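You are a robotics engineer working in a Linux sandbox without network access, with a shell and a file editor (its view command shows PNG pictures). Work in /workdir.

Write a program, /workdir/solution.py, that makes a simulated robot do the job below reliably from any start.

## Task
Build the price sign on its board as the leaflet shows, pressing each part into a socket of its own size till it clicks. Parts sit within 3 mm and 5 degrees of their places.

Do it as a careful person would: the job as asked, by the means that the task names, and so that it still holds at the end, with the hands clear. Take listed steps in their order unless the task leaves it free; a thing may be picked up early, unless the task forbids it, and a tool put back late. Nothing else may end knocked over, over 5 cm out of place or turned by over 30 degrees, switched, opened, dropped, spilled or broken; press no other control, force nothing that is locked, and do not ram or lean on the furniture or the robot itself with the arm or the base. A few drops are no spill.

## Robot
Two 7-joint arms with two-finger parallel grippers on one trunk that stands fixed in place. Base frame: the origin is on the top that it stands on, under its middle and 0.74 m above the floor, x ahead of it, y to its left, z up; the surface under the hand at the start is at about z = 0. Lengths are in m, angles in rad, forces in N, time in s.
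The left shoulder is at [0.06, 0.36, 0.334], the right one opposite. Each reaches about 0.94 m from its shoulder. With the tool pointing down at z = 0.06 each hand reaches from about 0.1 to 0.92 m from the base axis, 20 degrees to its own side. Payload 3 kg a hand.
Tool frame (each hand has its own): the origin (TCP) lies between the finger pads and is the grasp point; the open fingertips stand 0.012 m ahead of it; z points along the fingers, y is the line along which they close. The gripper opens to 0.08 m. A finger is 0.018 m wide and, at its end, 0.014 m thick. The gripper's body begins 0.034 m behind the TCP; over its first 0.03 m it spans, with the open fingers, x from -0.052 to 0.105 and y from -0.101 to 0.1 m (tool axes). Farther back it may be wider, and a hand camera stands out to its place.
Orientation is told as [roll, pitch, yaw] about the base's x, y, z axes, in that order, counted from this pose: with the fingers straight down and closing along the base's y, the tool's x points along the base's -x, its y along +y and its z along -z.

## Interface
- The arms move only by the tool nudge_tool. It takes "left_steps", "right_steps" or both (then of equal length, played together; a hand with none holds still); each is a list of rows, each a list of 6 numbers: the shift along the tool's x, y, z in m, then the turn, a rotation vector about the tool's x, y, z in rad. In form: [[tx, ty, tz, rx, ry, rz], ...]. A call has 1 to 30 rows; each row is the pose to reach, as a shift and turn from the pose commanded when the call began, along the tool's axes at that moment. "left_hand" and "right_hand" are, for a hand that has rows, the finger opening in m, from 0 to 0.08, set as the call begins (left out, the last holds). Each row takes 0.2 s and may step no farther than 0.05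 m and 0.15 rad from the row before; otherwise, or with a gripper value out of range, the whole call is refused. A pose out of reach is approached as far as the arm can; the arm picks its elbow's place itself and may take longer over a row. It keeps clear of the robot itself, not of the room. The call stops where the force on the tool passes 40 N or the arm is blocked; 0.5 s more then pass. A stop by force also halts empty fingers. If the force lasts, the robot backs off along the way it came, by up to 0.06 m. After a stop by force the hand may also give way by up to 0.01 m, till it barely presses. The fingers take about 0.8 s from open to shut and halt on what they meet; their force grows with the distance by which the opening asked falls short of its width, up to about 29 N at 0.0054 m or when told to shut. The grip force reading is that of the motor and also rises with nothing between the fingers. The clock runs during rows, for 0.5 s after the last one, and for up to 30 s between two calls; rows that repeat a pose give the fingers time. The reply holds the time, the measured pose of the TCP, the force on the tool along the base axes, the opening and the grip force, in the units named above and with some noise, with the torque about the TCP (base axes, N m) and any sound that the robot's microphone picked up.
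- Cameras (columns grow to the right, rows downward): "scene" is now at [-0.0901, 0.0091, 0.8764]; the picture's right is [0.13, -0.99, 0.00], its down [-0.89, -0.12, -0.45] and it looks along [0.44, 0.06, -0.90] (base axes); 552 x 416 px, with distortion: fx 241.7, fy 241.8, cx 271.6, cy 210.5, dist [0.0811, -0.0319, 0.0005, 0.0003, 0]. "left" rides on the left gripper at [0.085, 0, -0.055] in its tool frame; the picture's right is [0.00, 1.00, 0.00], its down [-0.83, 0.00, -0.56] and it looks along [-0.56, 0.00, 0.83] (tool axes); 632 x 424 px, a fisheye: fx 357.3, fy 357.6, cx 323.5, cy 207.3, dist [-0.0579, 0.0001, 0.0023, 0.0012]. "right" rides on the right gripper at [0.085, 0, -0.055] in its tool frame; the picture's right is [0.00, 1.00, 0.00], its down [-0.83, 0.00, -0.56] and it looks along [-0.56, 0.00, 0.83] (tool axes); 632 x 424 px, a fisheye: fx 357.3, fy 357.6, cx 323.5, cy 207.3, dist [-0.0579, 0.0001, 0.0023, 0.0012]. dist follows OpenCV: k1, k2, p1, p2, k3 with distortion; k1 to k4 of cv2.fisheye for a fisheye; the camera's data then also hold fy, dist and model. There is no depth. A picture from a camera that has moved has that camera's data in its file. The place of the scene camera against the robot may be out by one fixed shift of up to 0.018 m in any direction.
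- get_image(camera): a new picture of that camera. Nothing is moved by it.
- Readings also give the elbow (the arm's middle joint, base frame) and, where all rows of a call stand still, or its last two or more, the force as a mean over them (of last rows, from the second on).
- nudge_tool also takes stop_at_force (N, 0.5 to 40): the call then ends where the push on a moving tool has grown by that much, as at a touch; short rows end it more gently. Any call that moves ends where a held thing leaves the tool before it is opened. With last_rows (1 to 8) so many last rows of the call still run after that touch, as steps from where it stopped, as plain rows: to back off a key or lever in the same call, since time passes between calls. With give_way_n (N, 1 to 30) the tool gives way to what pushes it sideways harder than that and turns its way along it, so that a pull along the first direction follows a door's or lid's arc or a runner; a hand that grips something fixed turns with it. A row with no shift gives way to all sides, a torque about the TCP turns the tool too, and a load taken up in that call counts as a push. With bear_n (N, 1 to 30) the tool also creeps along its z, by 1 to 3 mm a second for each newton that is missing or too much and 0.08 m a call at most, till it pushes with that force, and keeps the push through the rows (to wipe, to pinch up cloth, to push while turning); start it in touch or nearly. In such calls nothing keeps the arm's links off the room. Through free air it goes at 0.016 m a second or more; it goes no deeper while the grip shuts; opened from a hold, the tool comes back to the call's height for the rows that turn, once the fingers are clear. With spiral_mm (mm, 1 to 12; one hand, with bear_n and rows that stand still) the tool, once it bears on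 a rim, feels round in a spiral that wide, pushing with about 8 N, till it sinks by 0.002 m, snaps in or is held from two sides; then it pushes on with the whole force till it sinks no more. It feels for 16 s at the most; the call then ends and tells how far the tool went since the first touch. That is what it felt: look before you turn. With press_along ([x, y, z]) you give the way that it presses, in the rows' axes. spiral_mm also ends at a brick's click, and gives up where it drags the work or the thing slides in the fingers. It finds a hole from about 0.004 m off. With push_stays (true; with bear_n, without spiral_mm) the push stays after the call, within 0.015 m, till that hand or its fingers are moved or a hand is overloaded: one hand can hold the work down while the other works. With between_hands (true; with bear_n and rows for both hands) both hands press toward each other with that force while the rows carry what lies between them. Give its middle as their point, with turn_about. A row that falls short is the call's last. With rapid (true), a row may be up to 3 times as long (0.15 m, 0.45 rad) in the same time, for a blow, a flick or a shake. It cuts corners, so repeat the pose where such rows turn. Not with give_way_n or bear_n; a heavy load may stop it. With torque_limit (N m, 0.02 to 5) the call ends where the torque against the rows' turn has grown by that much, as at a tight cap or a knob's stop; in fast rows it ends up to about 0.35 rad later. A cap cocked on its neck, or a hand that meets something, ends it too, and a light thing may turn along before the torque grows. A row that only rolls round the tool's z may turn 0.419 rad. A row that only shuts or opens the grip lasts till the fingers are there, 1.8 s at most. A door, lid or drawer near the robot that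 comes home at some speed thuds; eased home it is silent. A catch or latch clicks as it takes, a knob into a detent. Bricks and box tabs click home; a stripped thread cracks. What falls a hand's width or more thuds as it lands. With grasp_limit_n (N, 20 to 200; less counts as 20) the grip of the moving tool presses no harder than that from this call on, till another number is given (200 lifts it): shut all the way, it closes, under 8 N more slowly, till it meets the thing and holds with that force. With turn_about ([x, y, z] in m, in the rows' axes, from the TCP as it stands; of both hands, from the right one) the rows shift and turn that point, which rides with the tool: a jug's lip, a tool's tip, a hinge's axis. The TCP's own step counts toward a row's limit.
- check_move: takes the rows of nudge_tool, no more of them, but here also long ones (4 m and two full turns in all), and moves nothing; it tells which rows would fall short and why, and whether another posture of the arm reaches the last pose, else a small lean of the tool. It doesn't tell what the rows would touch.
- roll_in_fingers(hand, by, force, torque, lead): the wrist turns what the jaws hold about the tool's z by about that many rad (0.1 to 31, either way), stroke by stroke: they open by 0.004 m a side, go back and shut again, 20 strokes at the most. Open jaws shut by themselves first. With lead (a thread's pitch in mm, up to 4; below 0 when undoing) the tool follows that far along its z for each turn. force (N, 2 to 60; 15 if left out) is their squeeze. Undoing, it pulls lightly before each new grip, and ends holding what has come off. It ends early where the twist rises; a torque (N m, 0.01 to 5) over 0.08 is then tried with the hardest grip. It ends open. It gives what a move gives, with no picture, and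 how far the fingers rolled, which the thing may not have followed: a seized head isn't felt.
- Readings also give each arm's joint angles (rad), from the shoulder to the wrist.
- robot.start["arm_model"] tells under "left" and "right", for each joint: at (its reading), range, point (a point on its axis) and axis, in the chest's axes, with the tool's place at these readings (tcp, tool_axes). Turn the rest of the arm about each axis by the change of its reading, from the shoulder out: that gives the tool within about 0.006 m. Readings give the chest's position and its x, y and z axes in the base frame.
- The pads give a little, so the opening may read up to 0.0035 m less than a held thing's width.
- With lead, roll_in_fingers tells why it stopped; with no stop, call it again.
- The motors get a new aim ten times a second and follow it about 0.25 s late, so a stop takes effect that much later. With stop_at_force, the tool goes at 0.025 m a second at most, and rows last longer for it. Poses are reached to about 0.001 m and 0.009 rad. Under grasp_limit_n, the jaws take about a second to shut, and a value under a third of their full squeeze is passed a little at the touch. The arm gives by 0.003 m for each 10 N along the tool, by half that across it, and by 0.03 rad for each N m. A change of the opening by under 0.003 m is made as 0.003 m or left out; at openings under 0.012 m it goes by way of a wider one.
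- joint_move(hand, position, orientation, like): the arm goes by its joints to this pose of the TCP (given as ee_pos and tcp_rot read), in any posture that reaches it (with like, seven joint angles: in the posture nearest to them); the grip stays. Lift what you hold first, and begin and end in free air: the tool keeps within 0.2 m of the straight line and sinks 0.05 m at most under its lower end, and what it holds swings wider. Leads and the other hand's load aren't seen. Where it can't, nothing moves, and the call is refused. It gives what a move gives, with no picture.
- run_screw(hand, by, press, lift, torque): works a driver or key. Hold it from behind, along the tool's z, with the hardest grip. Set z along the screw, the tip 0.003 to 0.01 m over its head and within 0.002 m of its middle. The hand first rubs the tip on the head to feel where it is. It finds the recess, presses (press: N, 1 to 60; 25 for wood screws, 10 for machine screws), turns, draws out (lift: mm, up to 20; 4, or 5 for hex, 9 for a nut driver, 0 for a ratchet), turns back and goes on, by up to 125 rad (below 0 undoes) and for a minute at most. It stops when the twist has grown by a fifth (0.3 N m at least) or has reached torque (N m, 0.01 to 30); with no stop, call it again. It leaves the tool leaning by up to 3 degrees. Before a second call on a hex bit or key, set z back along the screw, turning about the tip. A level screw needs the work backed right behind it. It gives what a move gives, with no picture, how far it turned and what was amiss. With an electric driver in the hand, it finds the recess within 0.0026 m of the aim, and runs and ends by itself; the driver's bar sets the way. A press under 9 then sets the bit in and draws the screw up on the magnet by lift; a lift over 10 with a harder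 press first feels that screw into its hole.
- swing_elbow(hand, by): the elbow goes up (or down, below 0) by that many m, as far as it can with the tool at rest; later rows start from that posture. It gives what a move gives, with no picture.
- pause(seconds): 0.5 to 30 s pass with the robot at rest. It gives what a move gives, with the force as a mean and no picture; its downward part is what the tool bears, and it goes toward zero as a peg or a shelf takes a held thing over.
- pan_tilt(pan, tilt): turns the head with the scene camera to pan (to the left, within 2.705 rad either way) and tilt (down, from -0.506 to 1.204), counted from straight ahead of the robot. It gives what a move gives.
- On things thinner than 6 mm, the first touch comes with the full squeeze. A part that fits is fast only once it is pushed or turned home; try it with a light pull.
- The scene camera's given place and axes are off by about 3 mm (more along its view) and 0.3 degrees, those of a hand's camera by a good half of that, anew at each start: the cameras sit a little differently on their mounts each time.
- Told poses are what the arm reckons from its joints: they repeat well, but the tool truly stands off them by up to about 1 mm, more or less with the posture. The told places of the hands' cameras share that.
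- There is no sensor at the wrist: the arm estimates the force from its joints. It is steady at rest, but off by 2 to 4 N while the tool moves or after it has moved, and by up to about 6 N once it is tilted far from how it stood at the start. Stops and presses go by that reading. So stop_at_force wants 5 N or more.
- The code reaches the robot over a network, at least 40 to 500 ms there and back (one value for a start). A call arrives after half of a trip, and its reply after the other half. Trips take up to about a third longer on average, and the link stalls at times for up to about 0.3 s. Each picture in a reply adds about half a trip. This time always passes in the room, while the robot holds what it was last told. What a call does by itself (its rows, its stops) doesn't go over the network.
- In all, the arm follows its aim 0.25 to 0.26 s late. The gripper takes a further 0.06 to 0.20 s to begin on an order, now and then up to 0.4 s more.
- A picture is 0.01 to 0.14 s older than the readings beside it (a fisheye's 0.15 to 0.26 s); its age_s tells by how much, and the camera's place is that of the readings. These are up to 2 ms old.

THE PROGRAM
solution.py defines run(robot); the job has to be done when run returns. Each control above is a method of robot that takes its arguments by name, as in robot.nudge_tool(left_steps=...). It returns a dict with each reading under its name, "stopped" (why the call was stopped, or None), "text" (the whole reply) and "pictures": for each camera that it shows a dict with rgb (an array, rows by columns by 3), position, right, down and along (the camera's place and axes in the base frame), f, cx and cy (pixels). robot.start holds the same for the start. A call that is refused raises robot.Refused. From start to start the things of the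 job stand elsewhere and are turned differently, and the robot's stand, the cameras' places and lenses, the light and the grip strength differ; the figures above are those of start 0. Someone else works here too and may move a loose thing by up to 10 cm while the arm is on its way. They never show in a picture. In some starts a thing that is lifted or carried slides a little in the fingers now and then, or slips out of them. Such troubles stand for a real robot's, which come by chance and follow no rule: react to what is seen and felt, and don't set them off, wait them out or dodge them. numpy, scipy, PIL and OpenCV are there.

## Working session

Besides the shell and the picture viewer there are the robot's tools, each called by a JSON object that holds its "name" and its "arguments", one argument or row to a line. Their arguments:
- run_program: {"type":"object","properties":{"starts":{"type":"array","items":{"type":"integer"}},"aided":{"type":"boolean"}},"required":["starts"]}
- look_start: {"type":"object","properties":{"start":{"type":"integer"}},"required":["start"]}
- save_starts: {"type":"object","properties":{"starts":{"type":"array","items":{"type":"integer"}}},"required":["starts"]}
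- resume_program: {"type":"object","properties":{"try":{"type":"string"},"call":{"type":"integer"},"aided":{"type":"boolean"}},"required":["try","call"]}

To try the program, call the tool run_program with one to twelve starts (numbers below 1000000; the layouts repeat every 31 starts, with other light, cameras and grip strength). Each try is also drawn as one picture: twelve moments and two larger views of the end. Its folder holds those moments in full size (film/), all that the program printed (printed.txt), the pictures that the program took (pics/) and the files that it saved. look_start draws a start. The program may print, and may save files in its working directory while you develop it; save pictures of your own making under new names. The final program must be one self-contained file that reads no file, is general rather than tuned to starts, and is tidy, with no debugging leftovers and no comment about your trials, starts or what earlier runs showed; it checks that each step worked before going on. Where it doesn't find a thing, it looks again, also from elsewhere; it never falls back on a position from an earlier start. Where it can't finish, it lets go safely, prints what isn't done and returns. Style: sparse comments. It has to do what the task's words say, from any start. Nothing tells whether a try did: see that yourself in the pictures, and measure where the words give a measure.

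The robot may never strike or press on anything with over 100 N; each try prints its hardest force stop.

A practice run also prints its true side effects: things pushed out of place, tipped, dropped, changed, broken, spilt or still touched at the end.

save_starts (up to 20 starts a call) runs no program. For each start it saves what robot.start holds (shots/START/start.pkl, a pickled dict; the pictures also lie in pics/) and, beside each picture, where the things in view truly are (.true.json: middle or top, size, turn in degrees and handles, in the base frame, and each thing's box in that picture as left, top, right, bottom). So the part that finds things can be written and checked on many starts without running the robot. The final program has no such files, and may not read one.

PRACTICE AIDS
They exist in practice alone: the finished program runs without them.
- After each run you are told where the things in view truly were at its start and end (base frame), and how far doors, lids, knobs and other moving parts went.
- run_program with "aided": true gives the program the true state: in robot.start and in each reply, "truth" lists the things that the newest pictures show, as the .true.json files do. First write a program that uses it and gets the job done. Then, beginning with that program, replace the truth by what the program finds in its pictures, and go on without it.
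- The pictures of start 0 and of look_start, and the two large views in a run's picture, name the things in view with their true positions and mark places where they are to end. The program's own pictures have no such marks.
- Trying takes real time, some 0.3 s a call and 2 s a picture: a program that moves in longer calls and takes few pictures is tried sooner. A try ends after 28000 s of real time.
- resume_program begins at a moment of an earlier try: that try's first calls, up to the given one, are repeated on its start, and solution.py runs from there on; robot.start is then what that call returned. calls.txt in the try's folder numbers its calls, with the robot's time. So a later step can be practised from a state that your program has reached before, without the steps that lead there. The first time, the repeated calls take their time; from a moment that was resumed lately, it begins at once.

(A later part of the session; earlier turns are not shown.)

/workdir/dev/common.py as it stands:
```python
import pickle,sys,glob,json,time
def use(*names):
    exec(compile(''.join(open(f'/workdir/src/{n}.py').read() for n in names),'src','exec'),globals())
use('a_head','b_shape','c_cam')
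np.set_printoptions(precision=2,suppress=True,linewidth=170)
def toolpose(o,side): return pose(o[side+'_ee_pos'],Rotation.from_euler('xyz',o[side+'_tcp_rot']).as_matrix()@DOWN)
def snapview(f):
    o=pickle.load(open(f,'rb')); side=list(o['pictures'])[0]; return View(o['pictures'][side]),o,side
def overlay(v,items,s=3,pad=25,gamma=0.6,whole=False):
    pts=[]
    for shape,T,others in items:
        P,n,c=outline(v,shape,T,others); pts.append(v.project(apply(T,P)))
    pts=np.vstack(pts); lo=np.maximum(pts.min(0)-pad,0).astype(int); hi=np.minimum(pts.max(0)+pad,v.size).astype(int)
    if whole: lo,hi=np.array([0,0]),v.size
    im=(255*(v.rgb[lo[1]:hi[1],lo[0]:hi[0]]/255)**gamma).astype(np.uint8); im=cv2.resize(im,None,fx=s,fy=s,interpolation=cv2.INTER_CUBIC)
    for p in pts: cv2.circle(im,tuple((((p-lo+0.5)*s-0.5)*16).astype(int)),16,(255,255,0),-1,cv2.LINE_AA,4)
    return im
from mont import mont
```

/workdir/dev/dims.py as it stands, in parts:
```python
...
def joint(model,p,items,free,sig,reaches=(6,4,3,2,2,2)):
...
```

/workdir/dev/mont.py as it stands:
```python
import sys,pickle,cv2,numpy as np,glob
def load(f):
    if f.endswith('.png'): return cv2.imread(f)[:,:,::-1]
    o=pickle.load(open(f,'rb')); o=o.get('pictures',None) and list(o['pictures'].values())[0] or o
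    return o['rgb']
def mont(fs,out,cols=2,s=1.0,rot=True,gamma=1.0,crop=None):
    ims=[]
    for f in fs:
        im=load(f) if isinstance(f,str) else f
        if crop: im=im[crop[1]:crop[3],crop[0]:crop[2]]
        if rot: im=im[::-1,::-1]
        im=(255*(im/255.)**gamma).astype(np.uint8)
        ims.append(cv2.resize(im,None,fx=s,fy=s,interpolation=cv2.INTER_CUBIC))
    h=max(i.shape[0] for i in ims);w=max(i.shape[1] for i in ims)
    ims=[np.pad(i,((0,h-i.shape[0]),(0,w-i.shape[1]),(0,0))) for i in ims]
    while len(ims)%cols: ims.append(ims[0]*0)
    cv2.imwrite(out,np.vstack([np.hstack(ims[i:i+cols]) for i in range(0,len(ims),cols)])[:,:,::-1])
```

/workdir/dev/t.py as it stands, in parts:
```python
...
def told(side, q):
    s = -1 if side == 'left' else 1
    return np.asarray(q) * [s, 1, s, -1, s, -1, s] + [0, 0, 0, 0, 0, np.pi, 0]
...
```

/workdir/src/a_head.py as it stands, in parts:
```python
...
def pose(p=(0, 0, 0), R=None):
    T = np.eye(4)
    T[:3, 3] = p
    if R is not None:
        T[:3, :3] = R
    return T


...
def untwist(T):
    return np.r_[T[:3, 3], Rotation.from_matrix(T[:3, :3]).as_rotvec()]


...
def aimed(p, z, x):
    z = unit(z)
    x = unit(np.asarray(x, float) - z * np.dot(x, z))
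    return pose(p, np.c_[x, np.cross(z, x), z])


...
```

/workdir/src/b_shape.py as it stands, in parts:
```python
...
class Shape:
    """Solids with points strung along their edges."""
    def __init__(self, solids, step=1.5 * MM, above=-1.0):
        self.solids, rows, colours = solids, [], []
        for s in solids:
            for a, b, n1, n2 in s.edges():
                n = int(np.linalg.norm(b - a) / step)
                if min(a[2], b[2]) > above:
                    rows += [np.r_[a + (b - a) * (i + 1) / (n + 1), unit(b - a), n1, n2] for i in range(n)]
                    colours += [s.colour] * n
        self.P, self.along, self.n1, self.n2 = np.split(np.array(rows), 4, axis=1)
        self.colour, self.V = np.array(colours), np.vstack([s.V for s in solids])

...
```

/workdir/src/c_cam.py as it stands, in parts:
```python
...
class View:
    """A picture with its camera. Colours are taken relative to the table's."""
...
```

View /workdir/dev/m0.png

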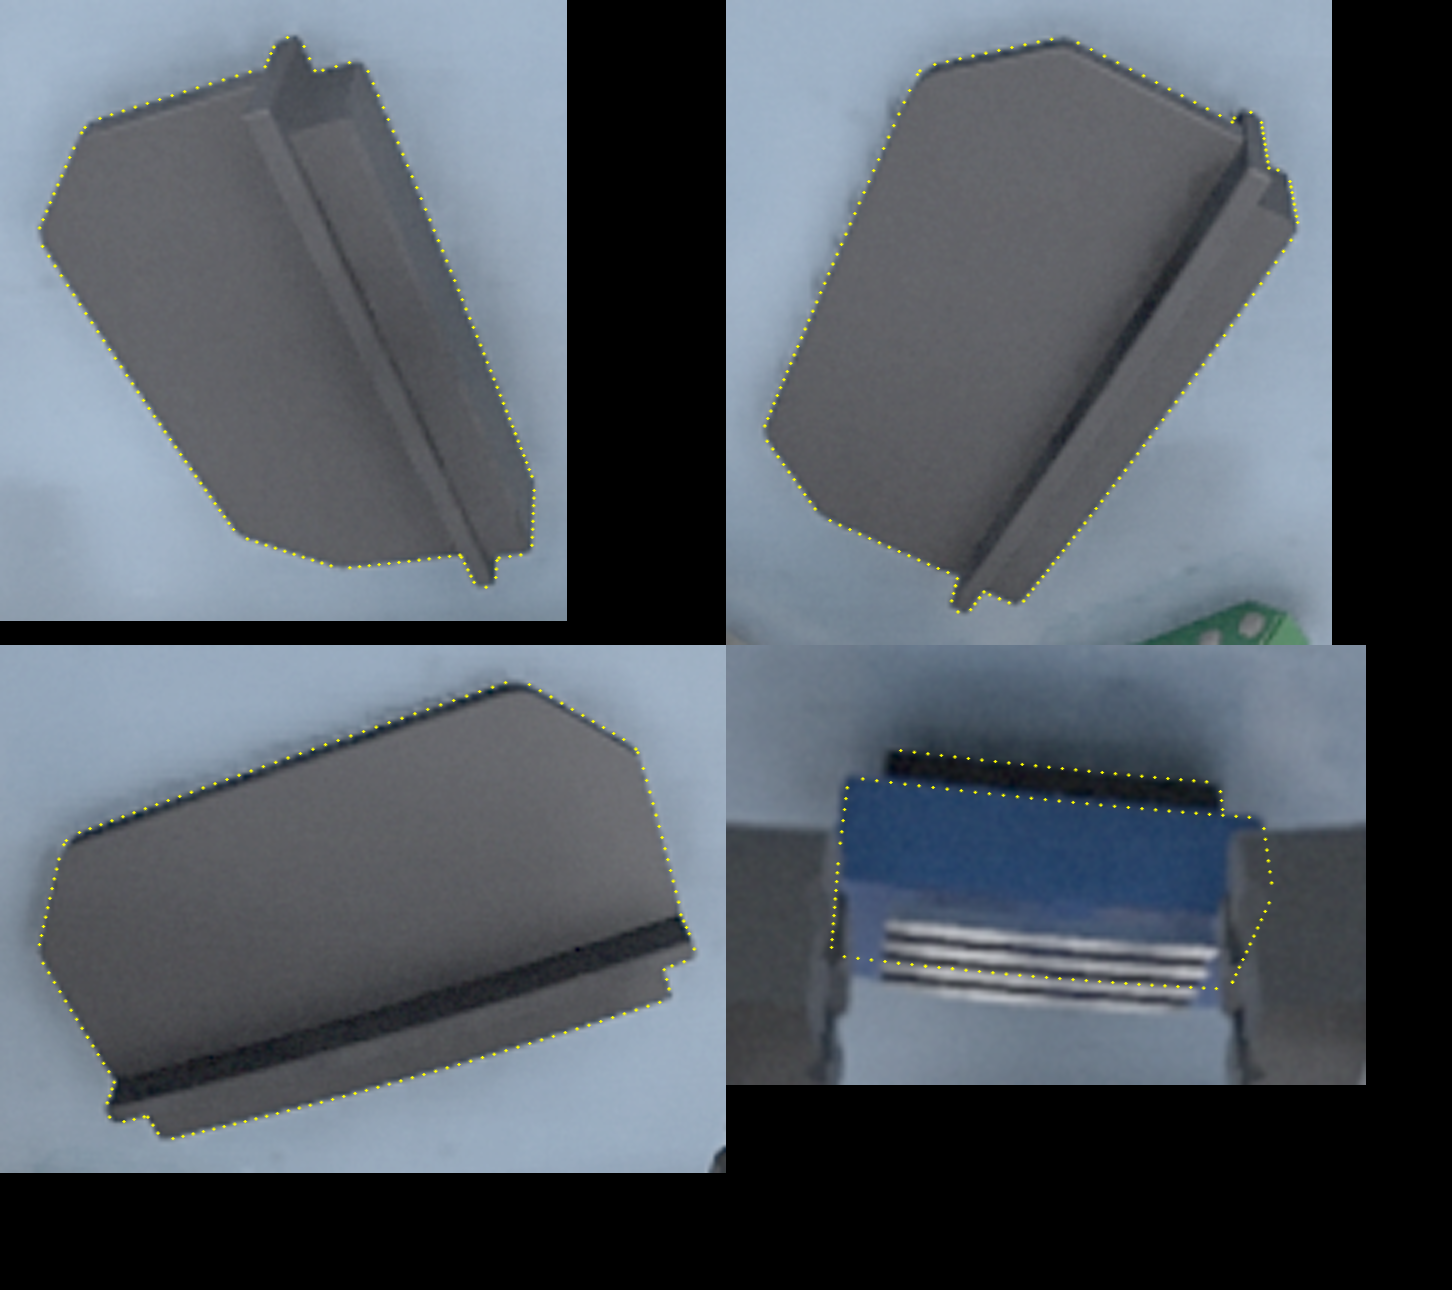

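```bash
cd /workdir; grep -ho '{"name": "[a-z ]*\(visor\|driver\)[^}]*}' -r shots runs | cut -c1-170 | sort | uniq | head -20; grep -ho "{'name': '[a-z ]*\(visor\|driver\)[^}]*}" -r runs | sort | uniq | head; python - <<'EOF'
import sys; sys.path.insert(0,'dev')
from common import *
v,o,side=snapview('runs/005_start3/snap007.pkl')
print(v.eye,o.keys(),o.get('truth'))
print({k:x for k,x in v.pic.items() if k!='rgb'})
EOF
```

```text
{"name": "blue driver", "centre": [0.105, -0.185, 0.01], "size": [0.018, 0.044, 0.02], "yaw": -130.0, "tilt": 0, "foot_top_z": [0.0, 0.02], "box": [315, 259, 325, 272]}
{"name": "blue driver", "centre": [0.105, -0.185, 0.01], "size": [0.018, 0.044, 0.02], "yaw": -130.0, "tilt": 0, "foot_top_z": [0.0, 0.02]}
{"name": "blue driver", "centre": [0.178, -0.043, 0.01], "size": [0.018, 0.044, 0.02], "yaw": -171.0, "tilt": 0, "foot_top_z": [0.0, 0.02], "box": [315, 263, 329, 273]}
{"name": "blue driver", "centre": [0.178, -0.043, 0.01], "size": [0.018, 0.044, 0.02], "yaw": -171.0, "tilt": 0, "foot_top_z": [0.0, 0.02], "box": [7, -87, 45, -45]}
{"name": "blue driver", "centre": [0.178, -0.043, 0.01], "size": [0.018, 0.044, 0.02], "yaw": -171.0, "tilt": 0, "foot_top_z": [0.0, 0.02]}
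{"name": "blue driver", "centre": [0.314, 0.235, 0.01], "size": [0.018, 0.044, 0.02], "yaw": -179.0, "tilt": 0, "foot_top_z": [0.0, 0.02], "box": [302, 195, 313, 206]}
{"name": "blue driver", "centre": [0.314, 0.235, 0.01], "size": [0.018, 0.044, 0.02], "yaw": -179.0, "tilt": 0, "foot_top_z": [0.0, 0.02], "box": [485, -65, 537, -32]}
{"name": "blue driver", "centre": [0.314, 0.235, 0.01], "size": [0.018, 0.044, 0.02], "yaw": -179.0, "tilt": 0, "foot_top_z": [0.0, 0.02], "box": [50, -28, 100, 10]}
{"name": "blue driver", "centre": [0.375, -0.144, 0.01], "size": [0.018, 0.044, 0.02], "yaw": 152.0, "tilt": 0, "foot_top_z": [0.0, 0.02], "box": [315, 208, 326, 217]}
{"name": "blue driver", "centre": [0.375, -0.144, 0.01], "size": [0.018, 0.044, 0.02], "yaw": 152.0, "tilt": 0, "foot_top_z": [0.0, 0.02], "box": [40, -10, 85, 36]}
{"name": "blue driver", "centre": [0.375, -0.144, 0.01], "size": [0.018, 0.044, 0.02], "yaw": 152.0, "tilt": 0, "foot_top_z": [0.0, 0.02], "box": [438, -55, 493, -12]}
{"name": "blue driver", "centre": [0.539, -0.319, 0.01], "size": [0.018, 0.044, 0.02], "yaw": 1.0, "tilt": 0, "foot_top_z": [0.0, 0.02], "box": [15, 59, 53, 90]}
{"name": "blue driver", "centre": [0.539, -0.319, 0.01], "size": [0.018, 0.044, 0.02], "yaw": 1.0, "tilt": 0, "foot_top_z": [0.0, 0.02], "box": [340, 154, 353, 160]}
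{"name": "blue driver", "centre": [0.539, -0.319, 0.01], "size": [0.018, 0.044, 0.02], "yaw": 1.0, "tilt": 0, "foot_top_z": [0.0, 0.02], "box": [476, 181, 520, 204]}
[ 0.37 -0.18  0.11] dict_keys(['stopped', 'text', 'taken', 'truth', 'pictures']) [{'name': 'sign board', 'centre': [0.325, 0.0, 0.012], 'size': [0.24, 0.195, 0.024], 'yaw': -90.0, 'tilt': 0, 'foot_top_z': [0.0, 0.024]}, {'name': 'short red bar', 'centre': [0.15, 0.197, 0.007], 'size': [0.05, 0.014, 0.018], 'yaw': -42.0, 'tilt': 90, 'foot_top_z': [0.0, 0.014]}, {'name': 'short red bar', 'centre': [0.319, 0.316, 0.007], 'size': [0.05, 0.014, 0.018], 'yaw': -122.0, 'tilt': 90, 'foot_top_z': [0.0, 0.014]}, {'name': 'short red bar', 'centre': [0.303, 0.183, 0.007], 'size': [0.05, 0.014, 0.018], 'yaw': 23.0, 'tilt': 90, 'foot_top_z': [0.0, 0.014]}, {'name': 'long red bar', 'centre': [0.487, 0.026, 0.007], 'size': [0.014, 0.064, 0.018], 'yaw': 0.0, 'tilt': 90, 'foot_top_z': [0.0, 0.014]}, {'name': 'long red bar', 'centre': [0.562, 0.274, 0.007], 'size': [0.014, 0.064, 0.018], 'yaw': -69.0, 'tilt': 90, 'foot_top_z': [0.0, 0.014]}, {'name': 'long red bar', 'centre': [0.435, 0.34, 0.007], 'size': [0.014, 0.064, 0.018], 'yaw': -58.0, 'tilt': 90, 'foot_top_z': [0.0, 0.014]}, {'name': 'long red bar', 'centre': [0.382, 0.187, 0.007], 'size': [0.014, 0.064, 0.018], 'yaw': 152.0, 'tilt': 90, 'foot_top_z': [0.0, 0.014]}, {'name': 'short green bar', 'centre': [0.463, -0.042, 0.006], 'size': [0.04, 0.012, 0.018], 'yaw': -167.0, 'tilt': 90, 'foot_top_z': [0.0, 0.012]}, {'name': 'short green bar', 'centre': [0.316, -0.158, 0.006], 'size': [0.04, 0.012, 0.018], 'yaw': -161.0, 'tilt': 90, 'foot_top_z': [0.0, 0.012]}, {'name': 'short green bar', 'centre': [0.415, -0.349, 0.006], 'size': [0.04, 0.012, 0.018], 'yaw': -83.0, 'tilt': 90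, 'foot_top_z': [0.0, 0.012]}, {'name': 'long green bar', 'centre': [0.18, -0.174, 0.006], 'size': [0.012, 0.05, 0.018], 'yaw': 103.0, 'tilt': 90, 'foot_top_z': [0.0, 0.012]}, {'name': 'long green bar', 'centre': [0.49, -0.113, 0.006], 'size': [0.012, 0.05, 0.018], 'yaw': 78.0, 'tilt': 90, 'foot_top_z': [0.0, 0.012]}, {'name': 'long green bar', 'centre': [0.313, -0.291, 0.006], 'size': [0.012, 0.05, 0.018], 'yaw': -32.0, 'tilt': 90, 'foot_top_z': [0.0, 0.012]}, {'name': 'long green bar', 'centre': [0.368, -0.212, 0.006], 'size': [0.012, 0.05, 0.018], 'yaw': -79.0, 'tilt': 90, 'foot_top_z': [0.0, 0.012]}, {'name': 'yellow dot', 'centre': [0.424, 0.275, 0.007], 'size': [0.014, 0.014, 0.018], 'yaw': -74.0, 'tilt': 90, 'foot_top_z': [0.0, 0.014]}]
{'position': array([ 0.37, -0.18,  0.11]), 'right': array([-0.,  1.,  0.]), 'down': array([0.83, 0.  , 0.56]), 'along': array([ 0.56,  0.  , -0.83]), 'f': 357.3, 'cx': 323.5, 'cy': 207.3, 'fy': 357.6, 'dist': array([-0.06,  0.  ,  0.  ,  0.  ]), 'model': 'fisheye', 'age_s': 0.217}
```

```bash
cd /workdir; python - <<'EOF'
import sys; sys.path.insert(0,'dev')
from common import *
ims=[]
for f in ('runs/004_start3/snap015.pkl','runs/007_start3/snap006.pkl'):
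    v,o,side=snapview(f); print(o[side+'_gripper_width'])
    im=v.pic['rgb'][::-1,::-1]
    ims+= [im[0:140,30:230],im[0:140,410:610]] if '004' in f else [im[0:140,110:310],im[0:140,330:530]]
mont(ims,'dev/m0.png',2,4,rot=False,gamma=0.6)
mont([f'runs/005_start3/snap{i:03d}.pkl' for i in range(0,6)],'dev/m1.png',2,1,rot=True,gamma=0.7)
EOF
```

```text
Traceback (most recent call last):
  File "<stdin>", line 5, in <module>
KeyError: 'left_gripper_width'
```

View /workdir/dev/m0.png

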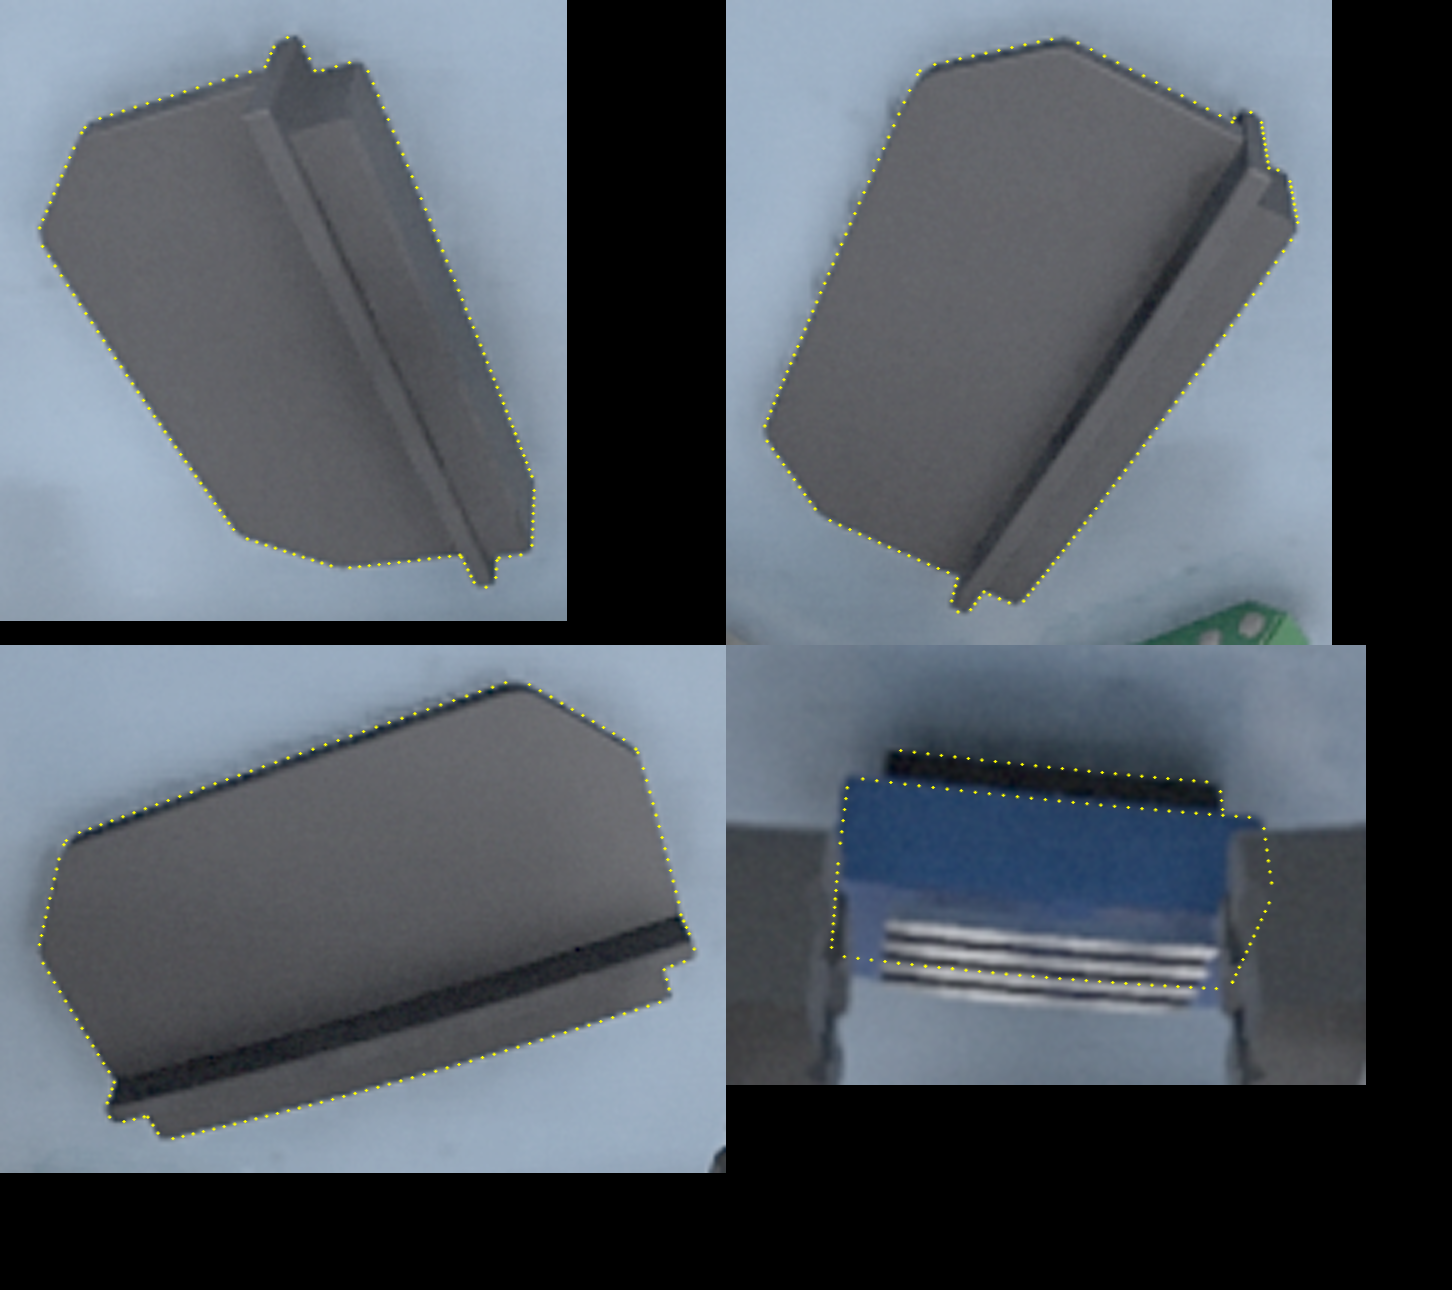

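View /workdir/dev/m1.png

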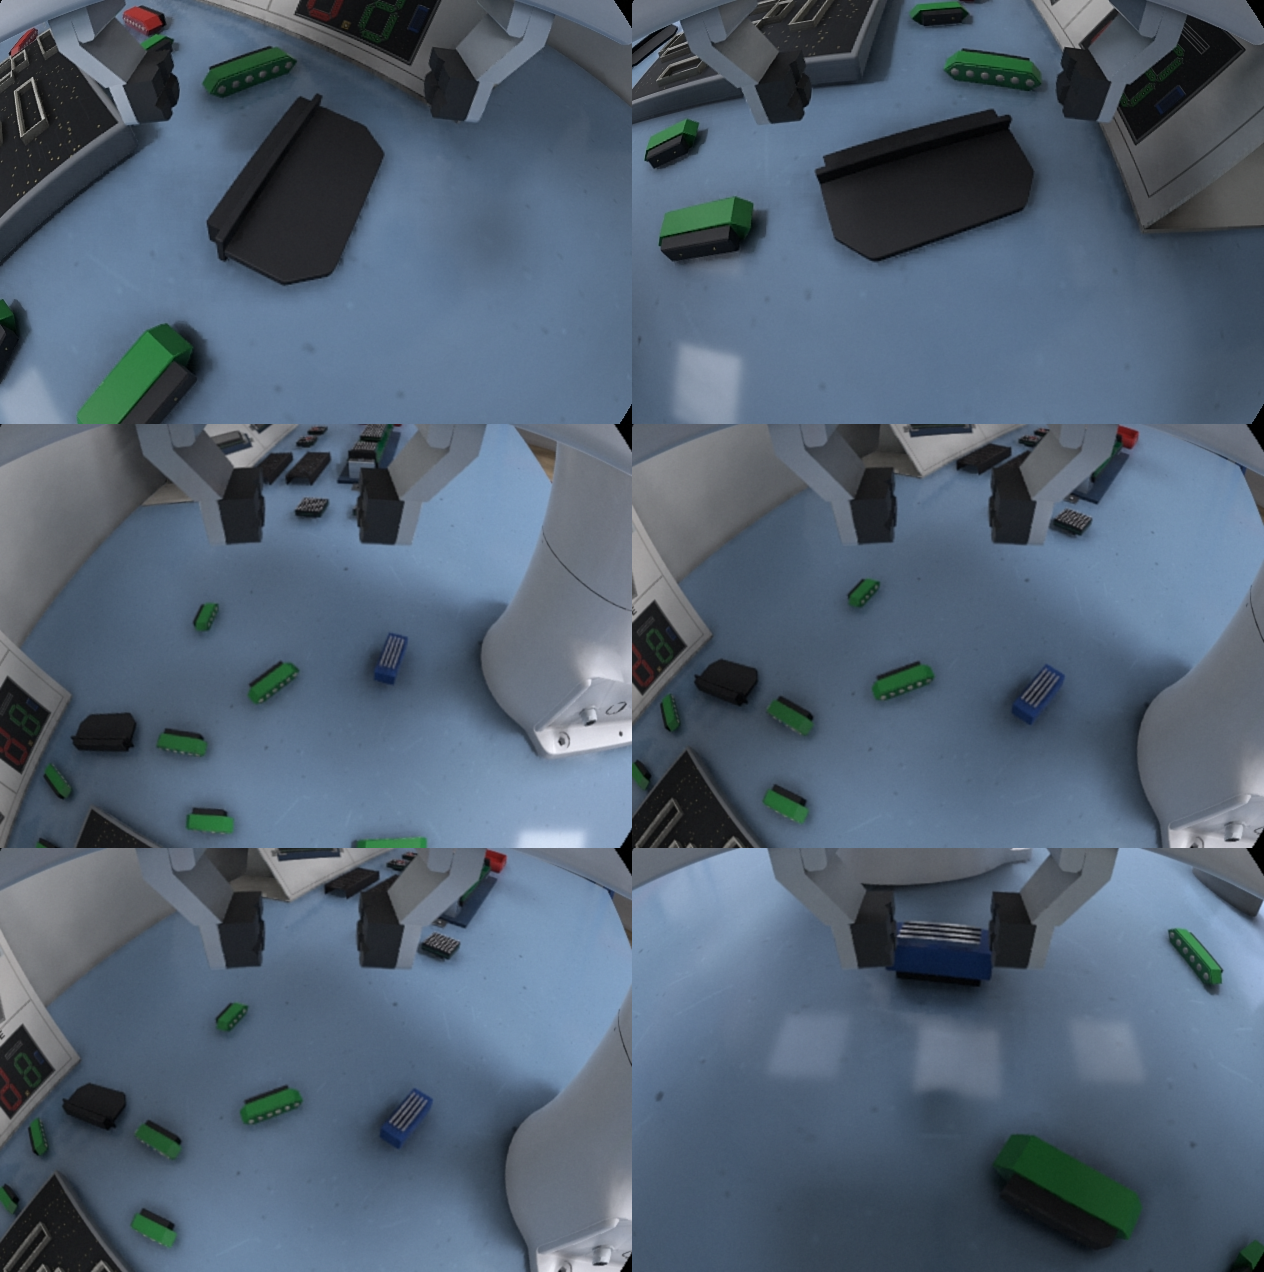

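```bash
cd /workdir; python - <<'EOF'
import sys; sys.path.insert(0,'dev')
from common import *
ims=[]
for f in ('runs/004_start3/snap015.pkl','runs/007_start3/snap006.pkl'):
    v,o,side=snapview(f)
    im=v.pic['rgb'][::-1,::-1]
    ims+= [im[0:140,30:230],im[0:140,410:610]] if '004' in f else [im[0:140,110:310],im[0:140,330:530]]
mont(ims,'dev/m0.png',2,4,rot=False,gamma=0.6)
mont([f'runs/005_start3/snap{i:03d}.pkl' for i in range(0,6)],'dev/m1.png',2,1,rot=True,gamma=0.7)
print(o['text'])
EOF
```

```text
taken
```

View /workdir/dev/m0.png

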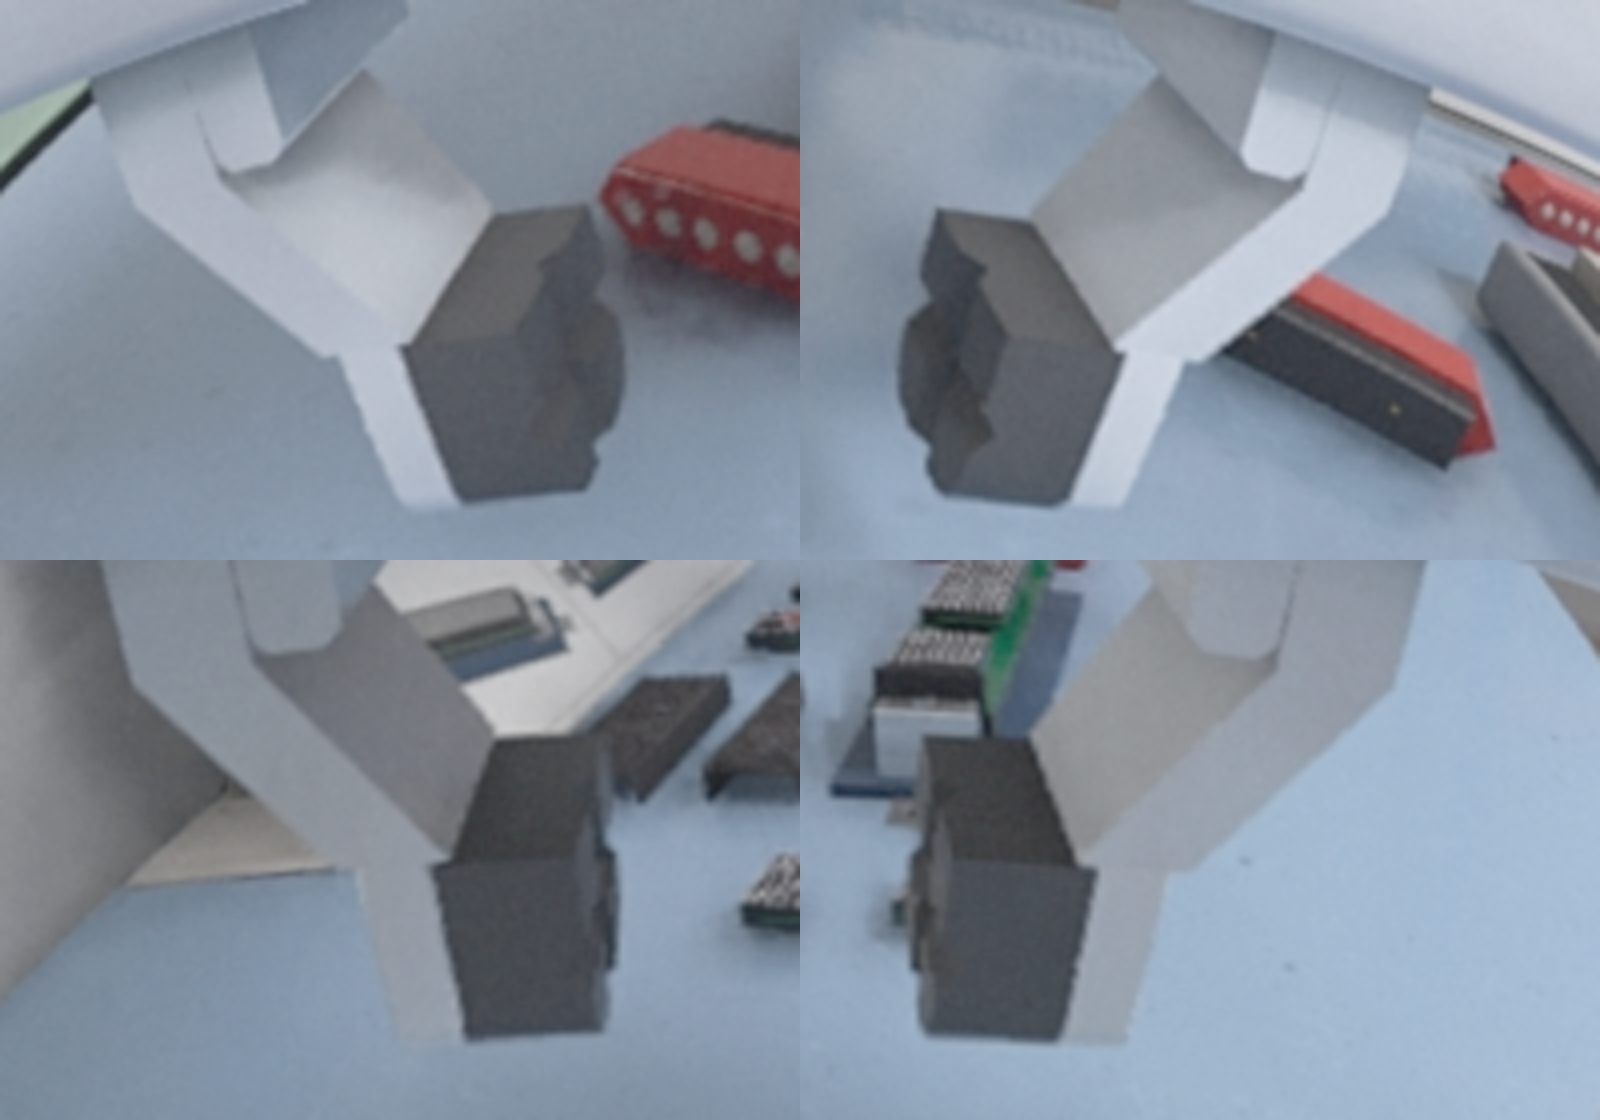

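View /workdir/dev/m1.png

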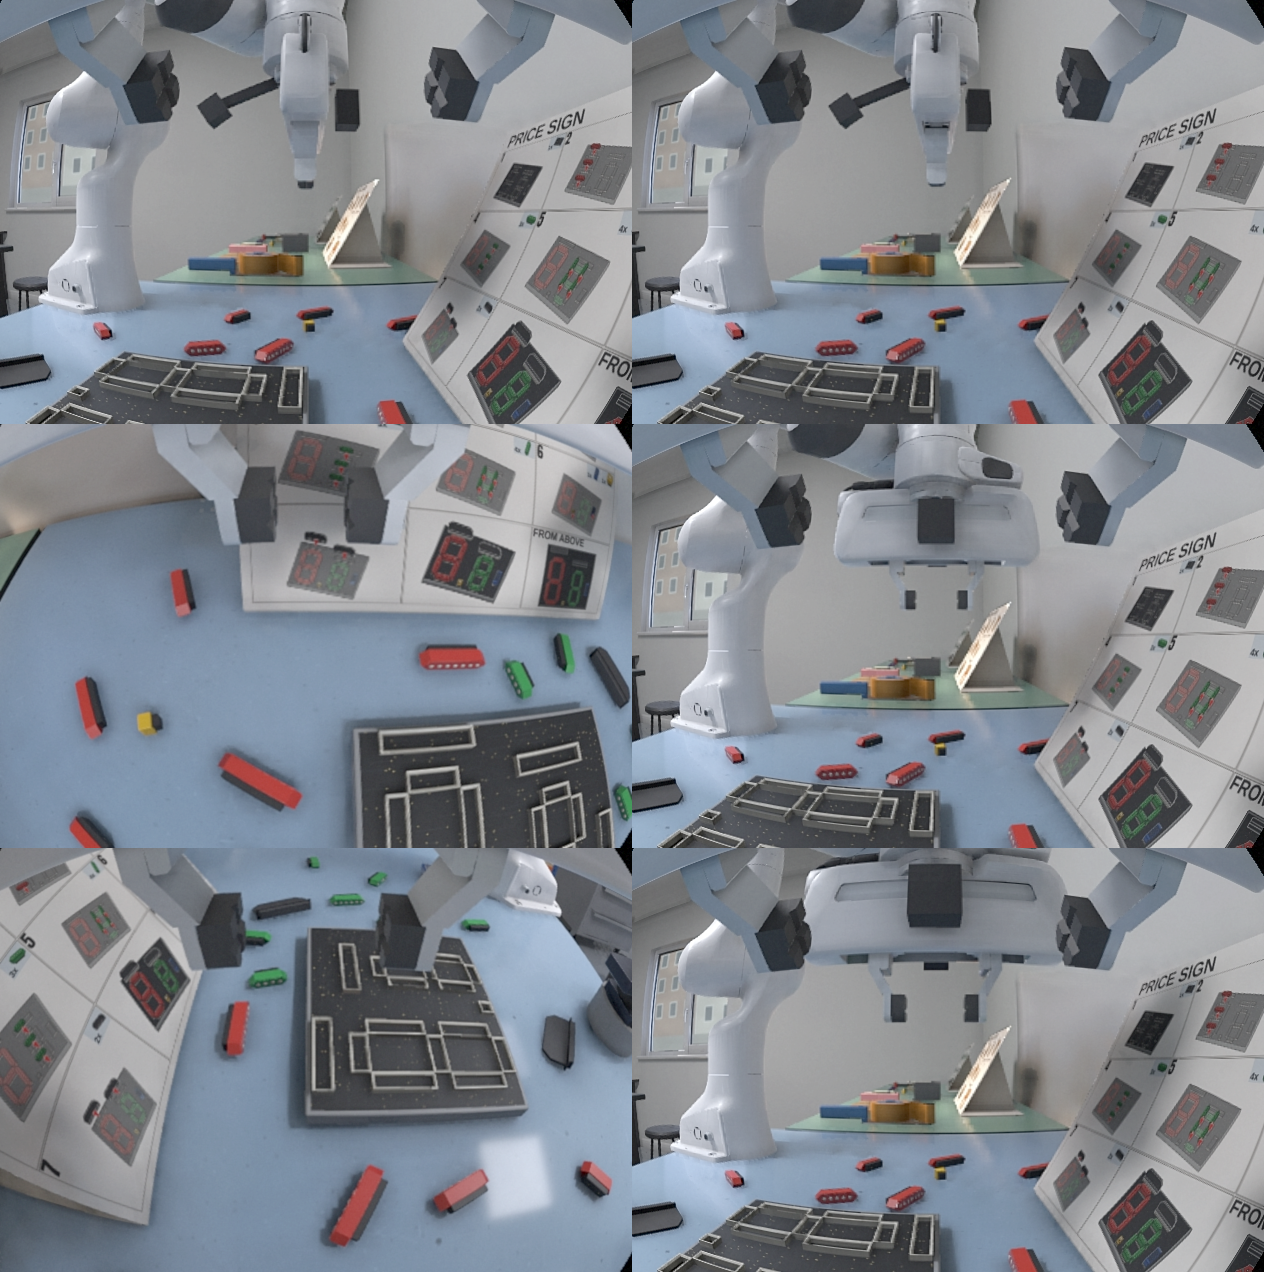

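```bash
cd /workdir; cat > dev/fing2.py <<'EOF'
from dims import *
nom=aimed([0.085,0,-0.055],[-0.56,0,0.8285],[0,1,0])
def pads(w):
    def f(a,yo,z0,z1):
        out=[]
        for s in (-1,1):
            out+=[box(2*a,(s*(w/2+2.5),s*(w/2+yo)),(z0,z1),'pad'),box(2*a+0.1,(s*w/2,s*(w/2+3.0)),(z0-0.05,z1+0.05),'hand')]
        return out
    return f
items=[];told=[]
p=[8.7,8.9,-5.8,12]
sh=Shape(pads(79.9)(*p),0.7*MM)
for i in range(31):
    s=pickle.load(open(f'shots/{i}/start.pkl','rb'))
    for side in ('left','right'):
        v=View(s['pictures'][side]); M=inv(toolpose(s,side))@v.T; told.append(M); v.T=nom
        fs=[fit(v,sh,pose([0.0015*k*0.83,0,0.0015*k*0.56]),[2e-3]*3+[1e-3]*3,reaches=(12,8,5,3,2,2)) for k in (-1,0,1)]
        f=max(fs,key=lambda f:f.score); items.append((v,f.T))
        if i<6: print(i,side,f.score.round(2),f.count,untwist(f.T)*1e3,f.spread*1e3,(M[:3,3]-nom[:3,3])*1e3,untwist(M@inv(nom))[3:]*1e3)
p,items,sh=joint(pads(79.9),p,items,[1,1,1,1],[1e-3]*3+[1e-3]*3,reaches=(2,2,2))
A=np.array([(inv(T)@nom)[:3,3]-nom[:3,3] for v,T in items])*1e3; Bt=np.array([M[:3,3]-nom[:3,3] for M in told])*1e3
print('true',A.mean(0),A.std(0),'told',Bt.mean(0),Bt.std(0),'diff',(A-Bt).std(0))
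print('told rot',np.array([untwist(M@inv(nom))[3:]*1e3 for M in told]).mean(0),np.array([untwist(M@inv(nom))[3:]*1e3 for M in told]).std(0))
print(np.corrcoef(np.c_[A,Bt].T))
mont([overlay(v,[(sh,T,())],s=3,pad=12)for v,T in items[:4]],'dev/m0.png',1,1,rot=False)
EOF
python dev/fing2.py
```

```text
Traceback (most recent call last):
  File "/workdir/dev/fing2.py", line 17, in <module>
    fs=[fit(v,sh,pose([0.0015*k*0.83,0,0.0015*k*0.56]),[2e-3]*3+[1e-3]*3,reaches=(12,8,5,3,2,2)) for k in (-1,0,1)]
        ~~~^^^^^^^^^^^^^^^^^^^^^^^^^^^^^^^^^^^^^^^^^^^^^^^^^^^^^^^^^^^^^^^^^^^^^^^^^^^^^^^^^^^^^
  File "src", line 239, in fit
  File "src", line 218, in find_edges
  File "src", line 170, in signal
KeyError: np.str_('hand')
```

View /workdir/dev/m0.png

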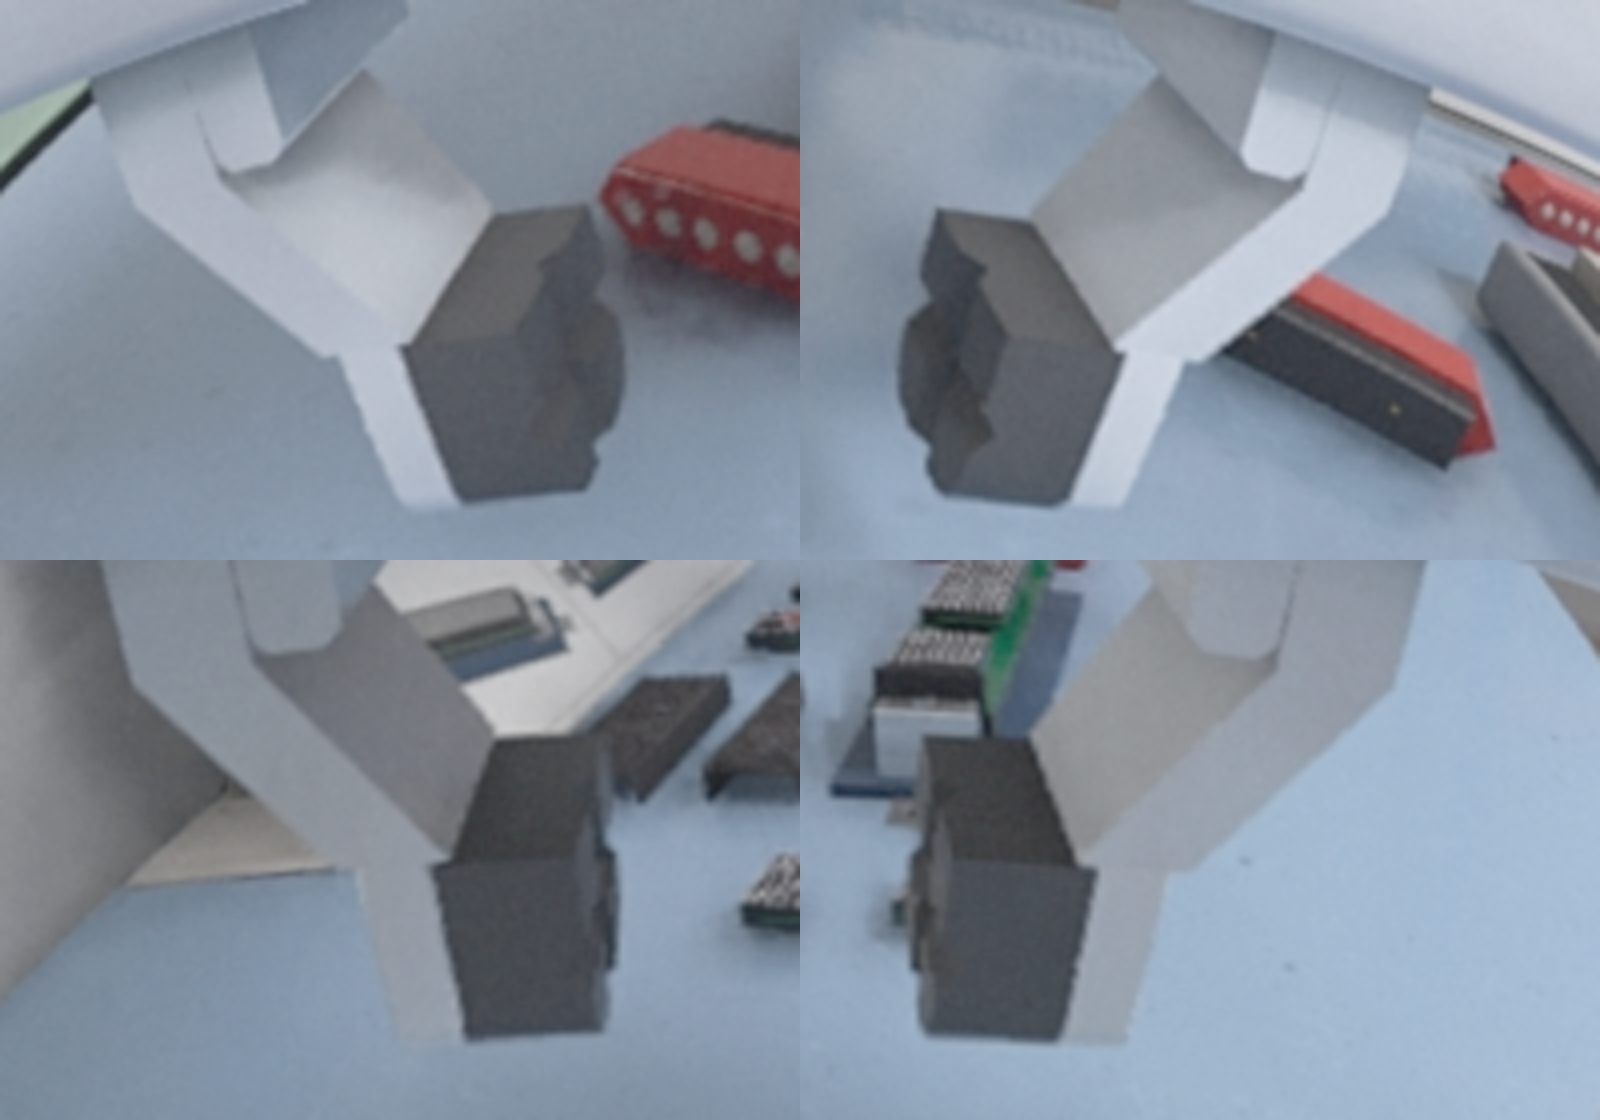

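```bash
cd /workdir; sed -i "s/                if min(a\[2\], b\[2\]) > above:/                if min(a[2], b[2]) > above and s.colour in SIGNAL:/" src/b_shape.py; python dev/fing2.py
```

```text
0 left 0.64 134 [ 1.43  0.06  0.54  0.17  0.   -0.1 ] [0.09 0.05 0.07 0.92 1.   0.97] [-2.1  0.6 -0.1] [-0.27 -0.42  2.55]
0 right 0.63 134 [ 2.93 -0.74 -0.14  0.02 -0.    0.01] [0.09 0.05 0.07 0.92 1.   0.97] [ 2.1  0.3 -0.7] [ 1.25 -0.22  0.83]
1 left 0.67 134 [ 1.63 -2.05  2.43  0.07  0.03 -0.04] [0.09 0.05 0.07 0.92 1.   0.97] [0.91 1.11 0.47] [ 0.45 -4.44 -0.24]
1 right 0.64 134 [ 0.18  0.9   3.64  0.06  0.   -0.02] [0.1  0.05 0.08 0.93 1.   0.98] [-0.3 -1.8 -0.7] [ 0.97 -4.24 -1.25]
2 left 0.63 134 [ 0.92 -2.06  1.55  0.31 -0.   -0.16] [0.1  0.05 0.08 0.92 1.   0.98] [ 0.1  1.9 -0.1] [ 0.34 -3.47 -1.04]
2 right 0.63 134 [ 3.09  1.81 -0.77 -0.49  0.01  0.27] [0.09 0.05 0.08 0.93 1.   0.98] [ 0.8 -1.3 -0.6] [ 0.63 -3.38 -1.28]
3 left 0.69 134 [ 2.28 -0.87 -0.56 -0.19 -0.    0.11] [0.09 0.05 0.07 0.91 1.   0.97] [-1.1 -1.1  0. ] [ 0.08 -3.97 -0.65]
3 right 0.68 134 [ 0.31  2.27 -0.43  0.15 -0.01 -0.07] [0.1  0.05 0.07 0.92 1.   0.97] [ 0.7   1.47 -0.4 ] [-0.4  -4.52  0.1 ]
4 left 0.69 134 [ 1.08 -0.87  3.32 -0.05  0.02  0.07] [0.09 0.05 0.08 0.92 1.   0.97] [ 0.8 -1.5  0.1] [-1.2  -2.66 -0.9 ]
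4 right 0.64 134 [ 1.79 -0.8   2.29  0.17  0.01 -0.09] [0.09 0.05 0.08 0.92 1.   0.97] [-0.61  1.13 -0.17] [-1.52 -3.46 -1.9 ]
5 left 0.64 134 [ 2.35 -3.47  0.47  0.02  0.03  0.01] [0.09 0.05 0.08 0.92 1.   0.97] [-1.7  -0.81  0.1 ] [-3.   -1.22  0.4 ]
5 right 0.67 134 [ 1.56 -0.84  1.12 -0.09 -0.    0.06] [0.09 0.05 0.07 0.92 1.   0.97] [ 1.2  1.4 -0.7] [-2.7  -1.66  0.6 ]
p [ 9.51  8.4  -6.27 11.4 ] sd [0.02 0.07 0.14 0.17] rms 0.22
true [-1.03  0.11 -1.6 ] [1.26 1.13 1.98] told [ 0.07 -0.05 -0.22] [1.37 1.25 0.34] diff [1.79 1.72 1.98]
told rot [-0.24 -2.67 -0.06] [1.05 1.1  1.16]
[[ 1.    0.04 -0.63  0.08  0.01  0.15]
 [ 0.04  1.    0.02 -0.02 -0.03  0.23]
 [-0.63  0.02  1.   -0.03  0.13  0.07]
 [ 0.08 -0.02 -0.03  1.   -0.08  0.13]
 [ 0.01 -0.03  0.13 -0.08  1.   -0.11]
 [ 0.15  0.23  0.07  0.13 -0.11  1.  ]]
```

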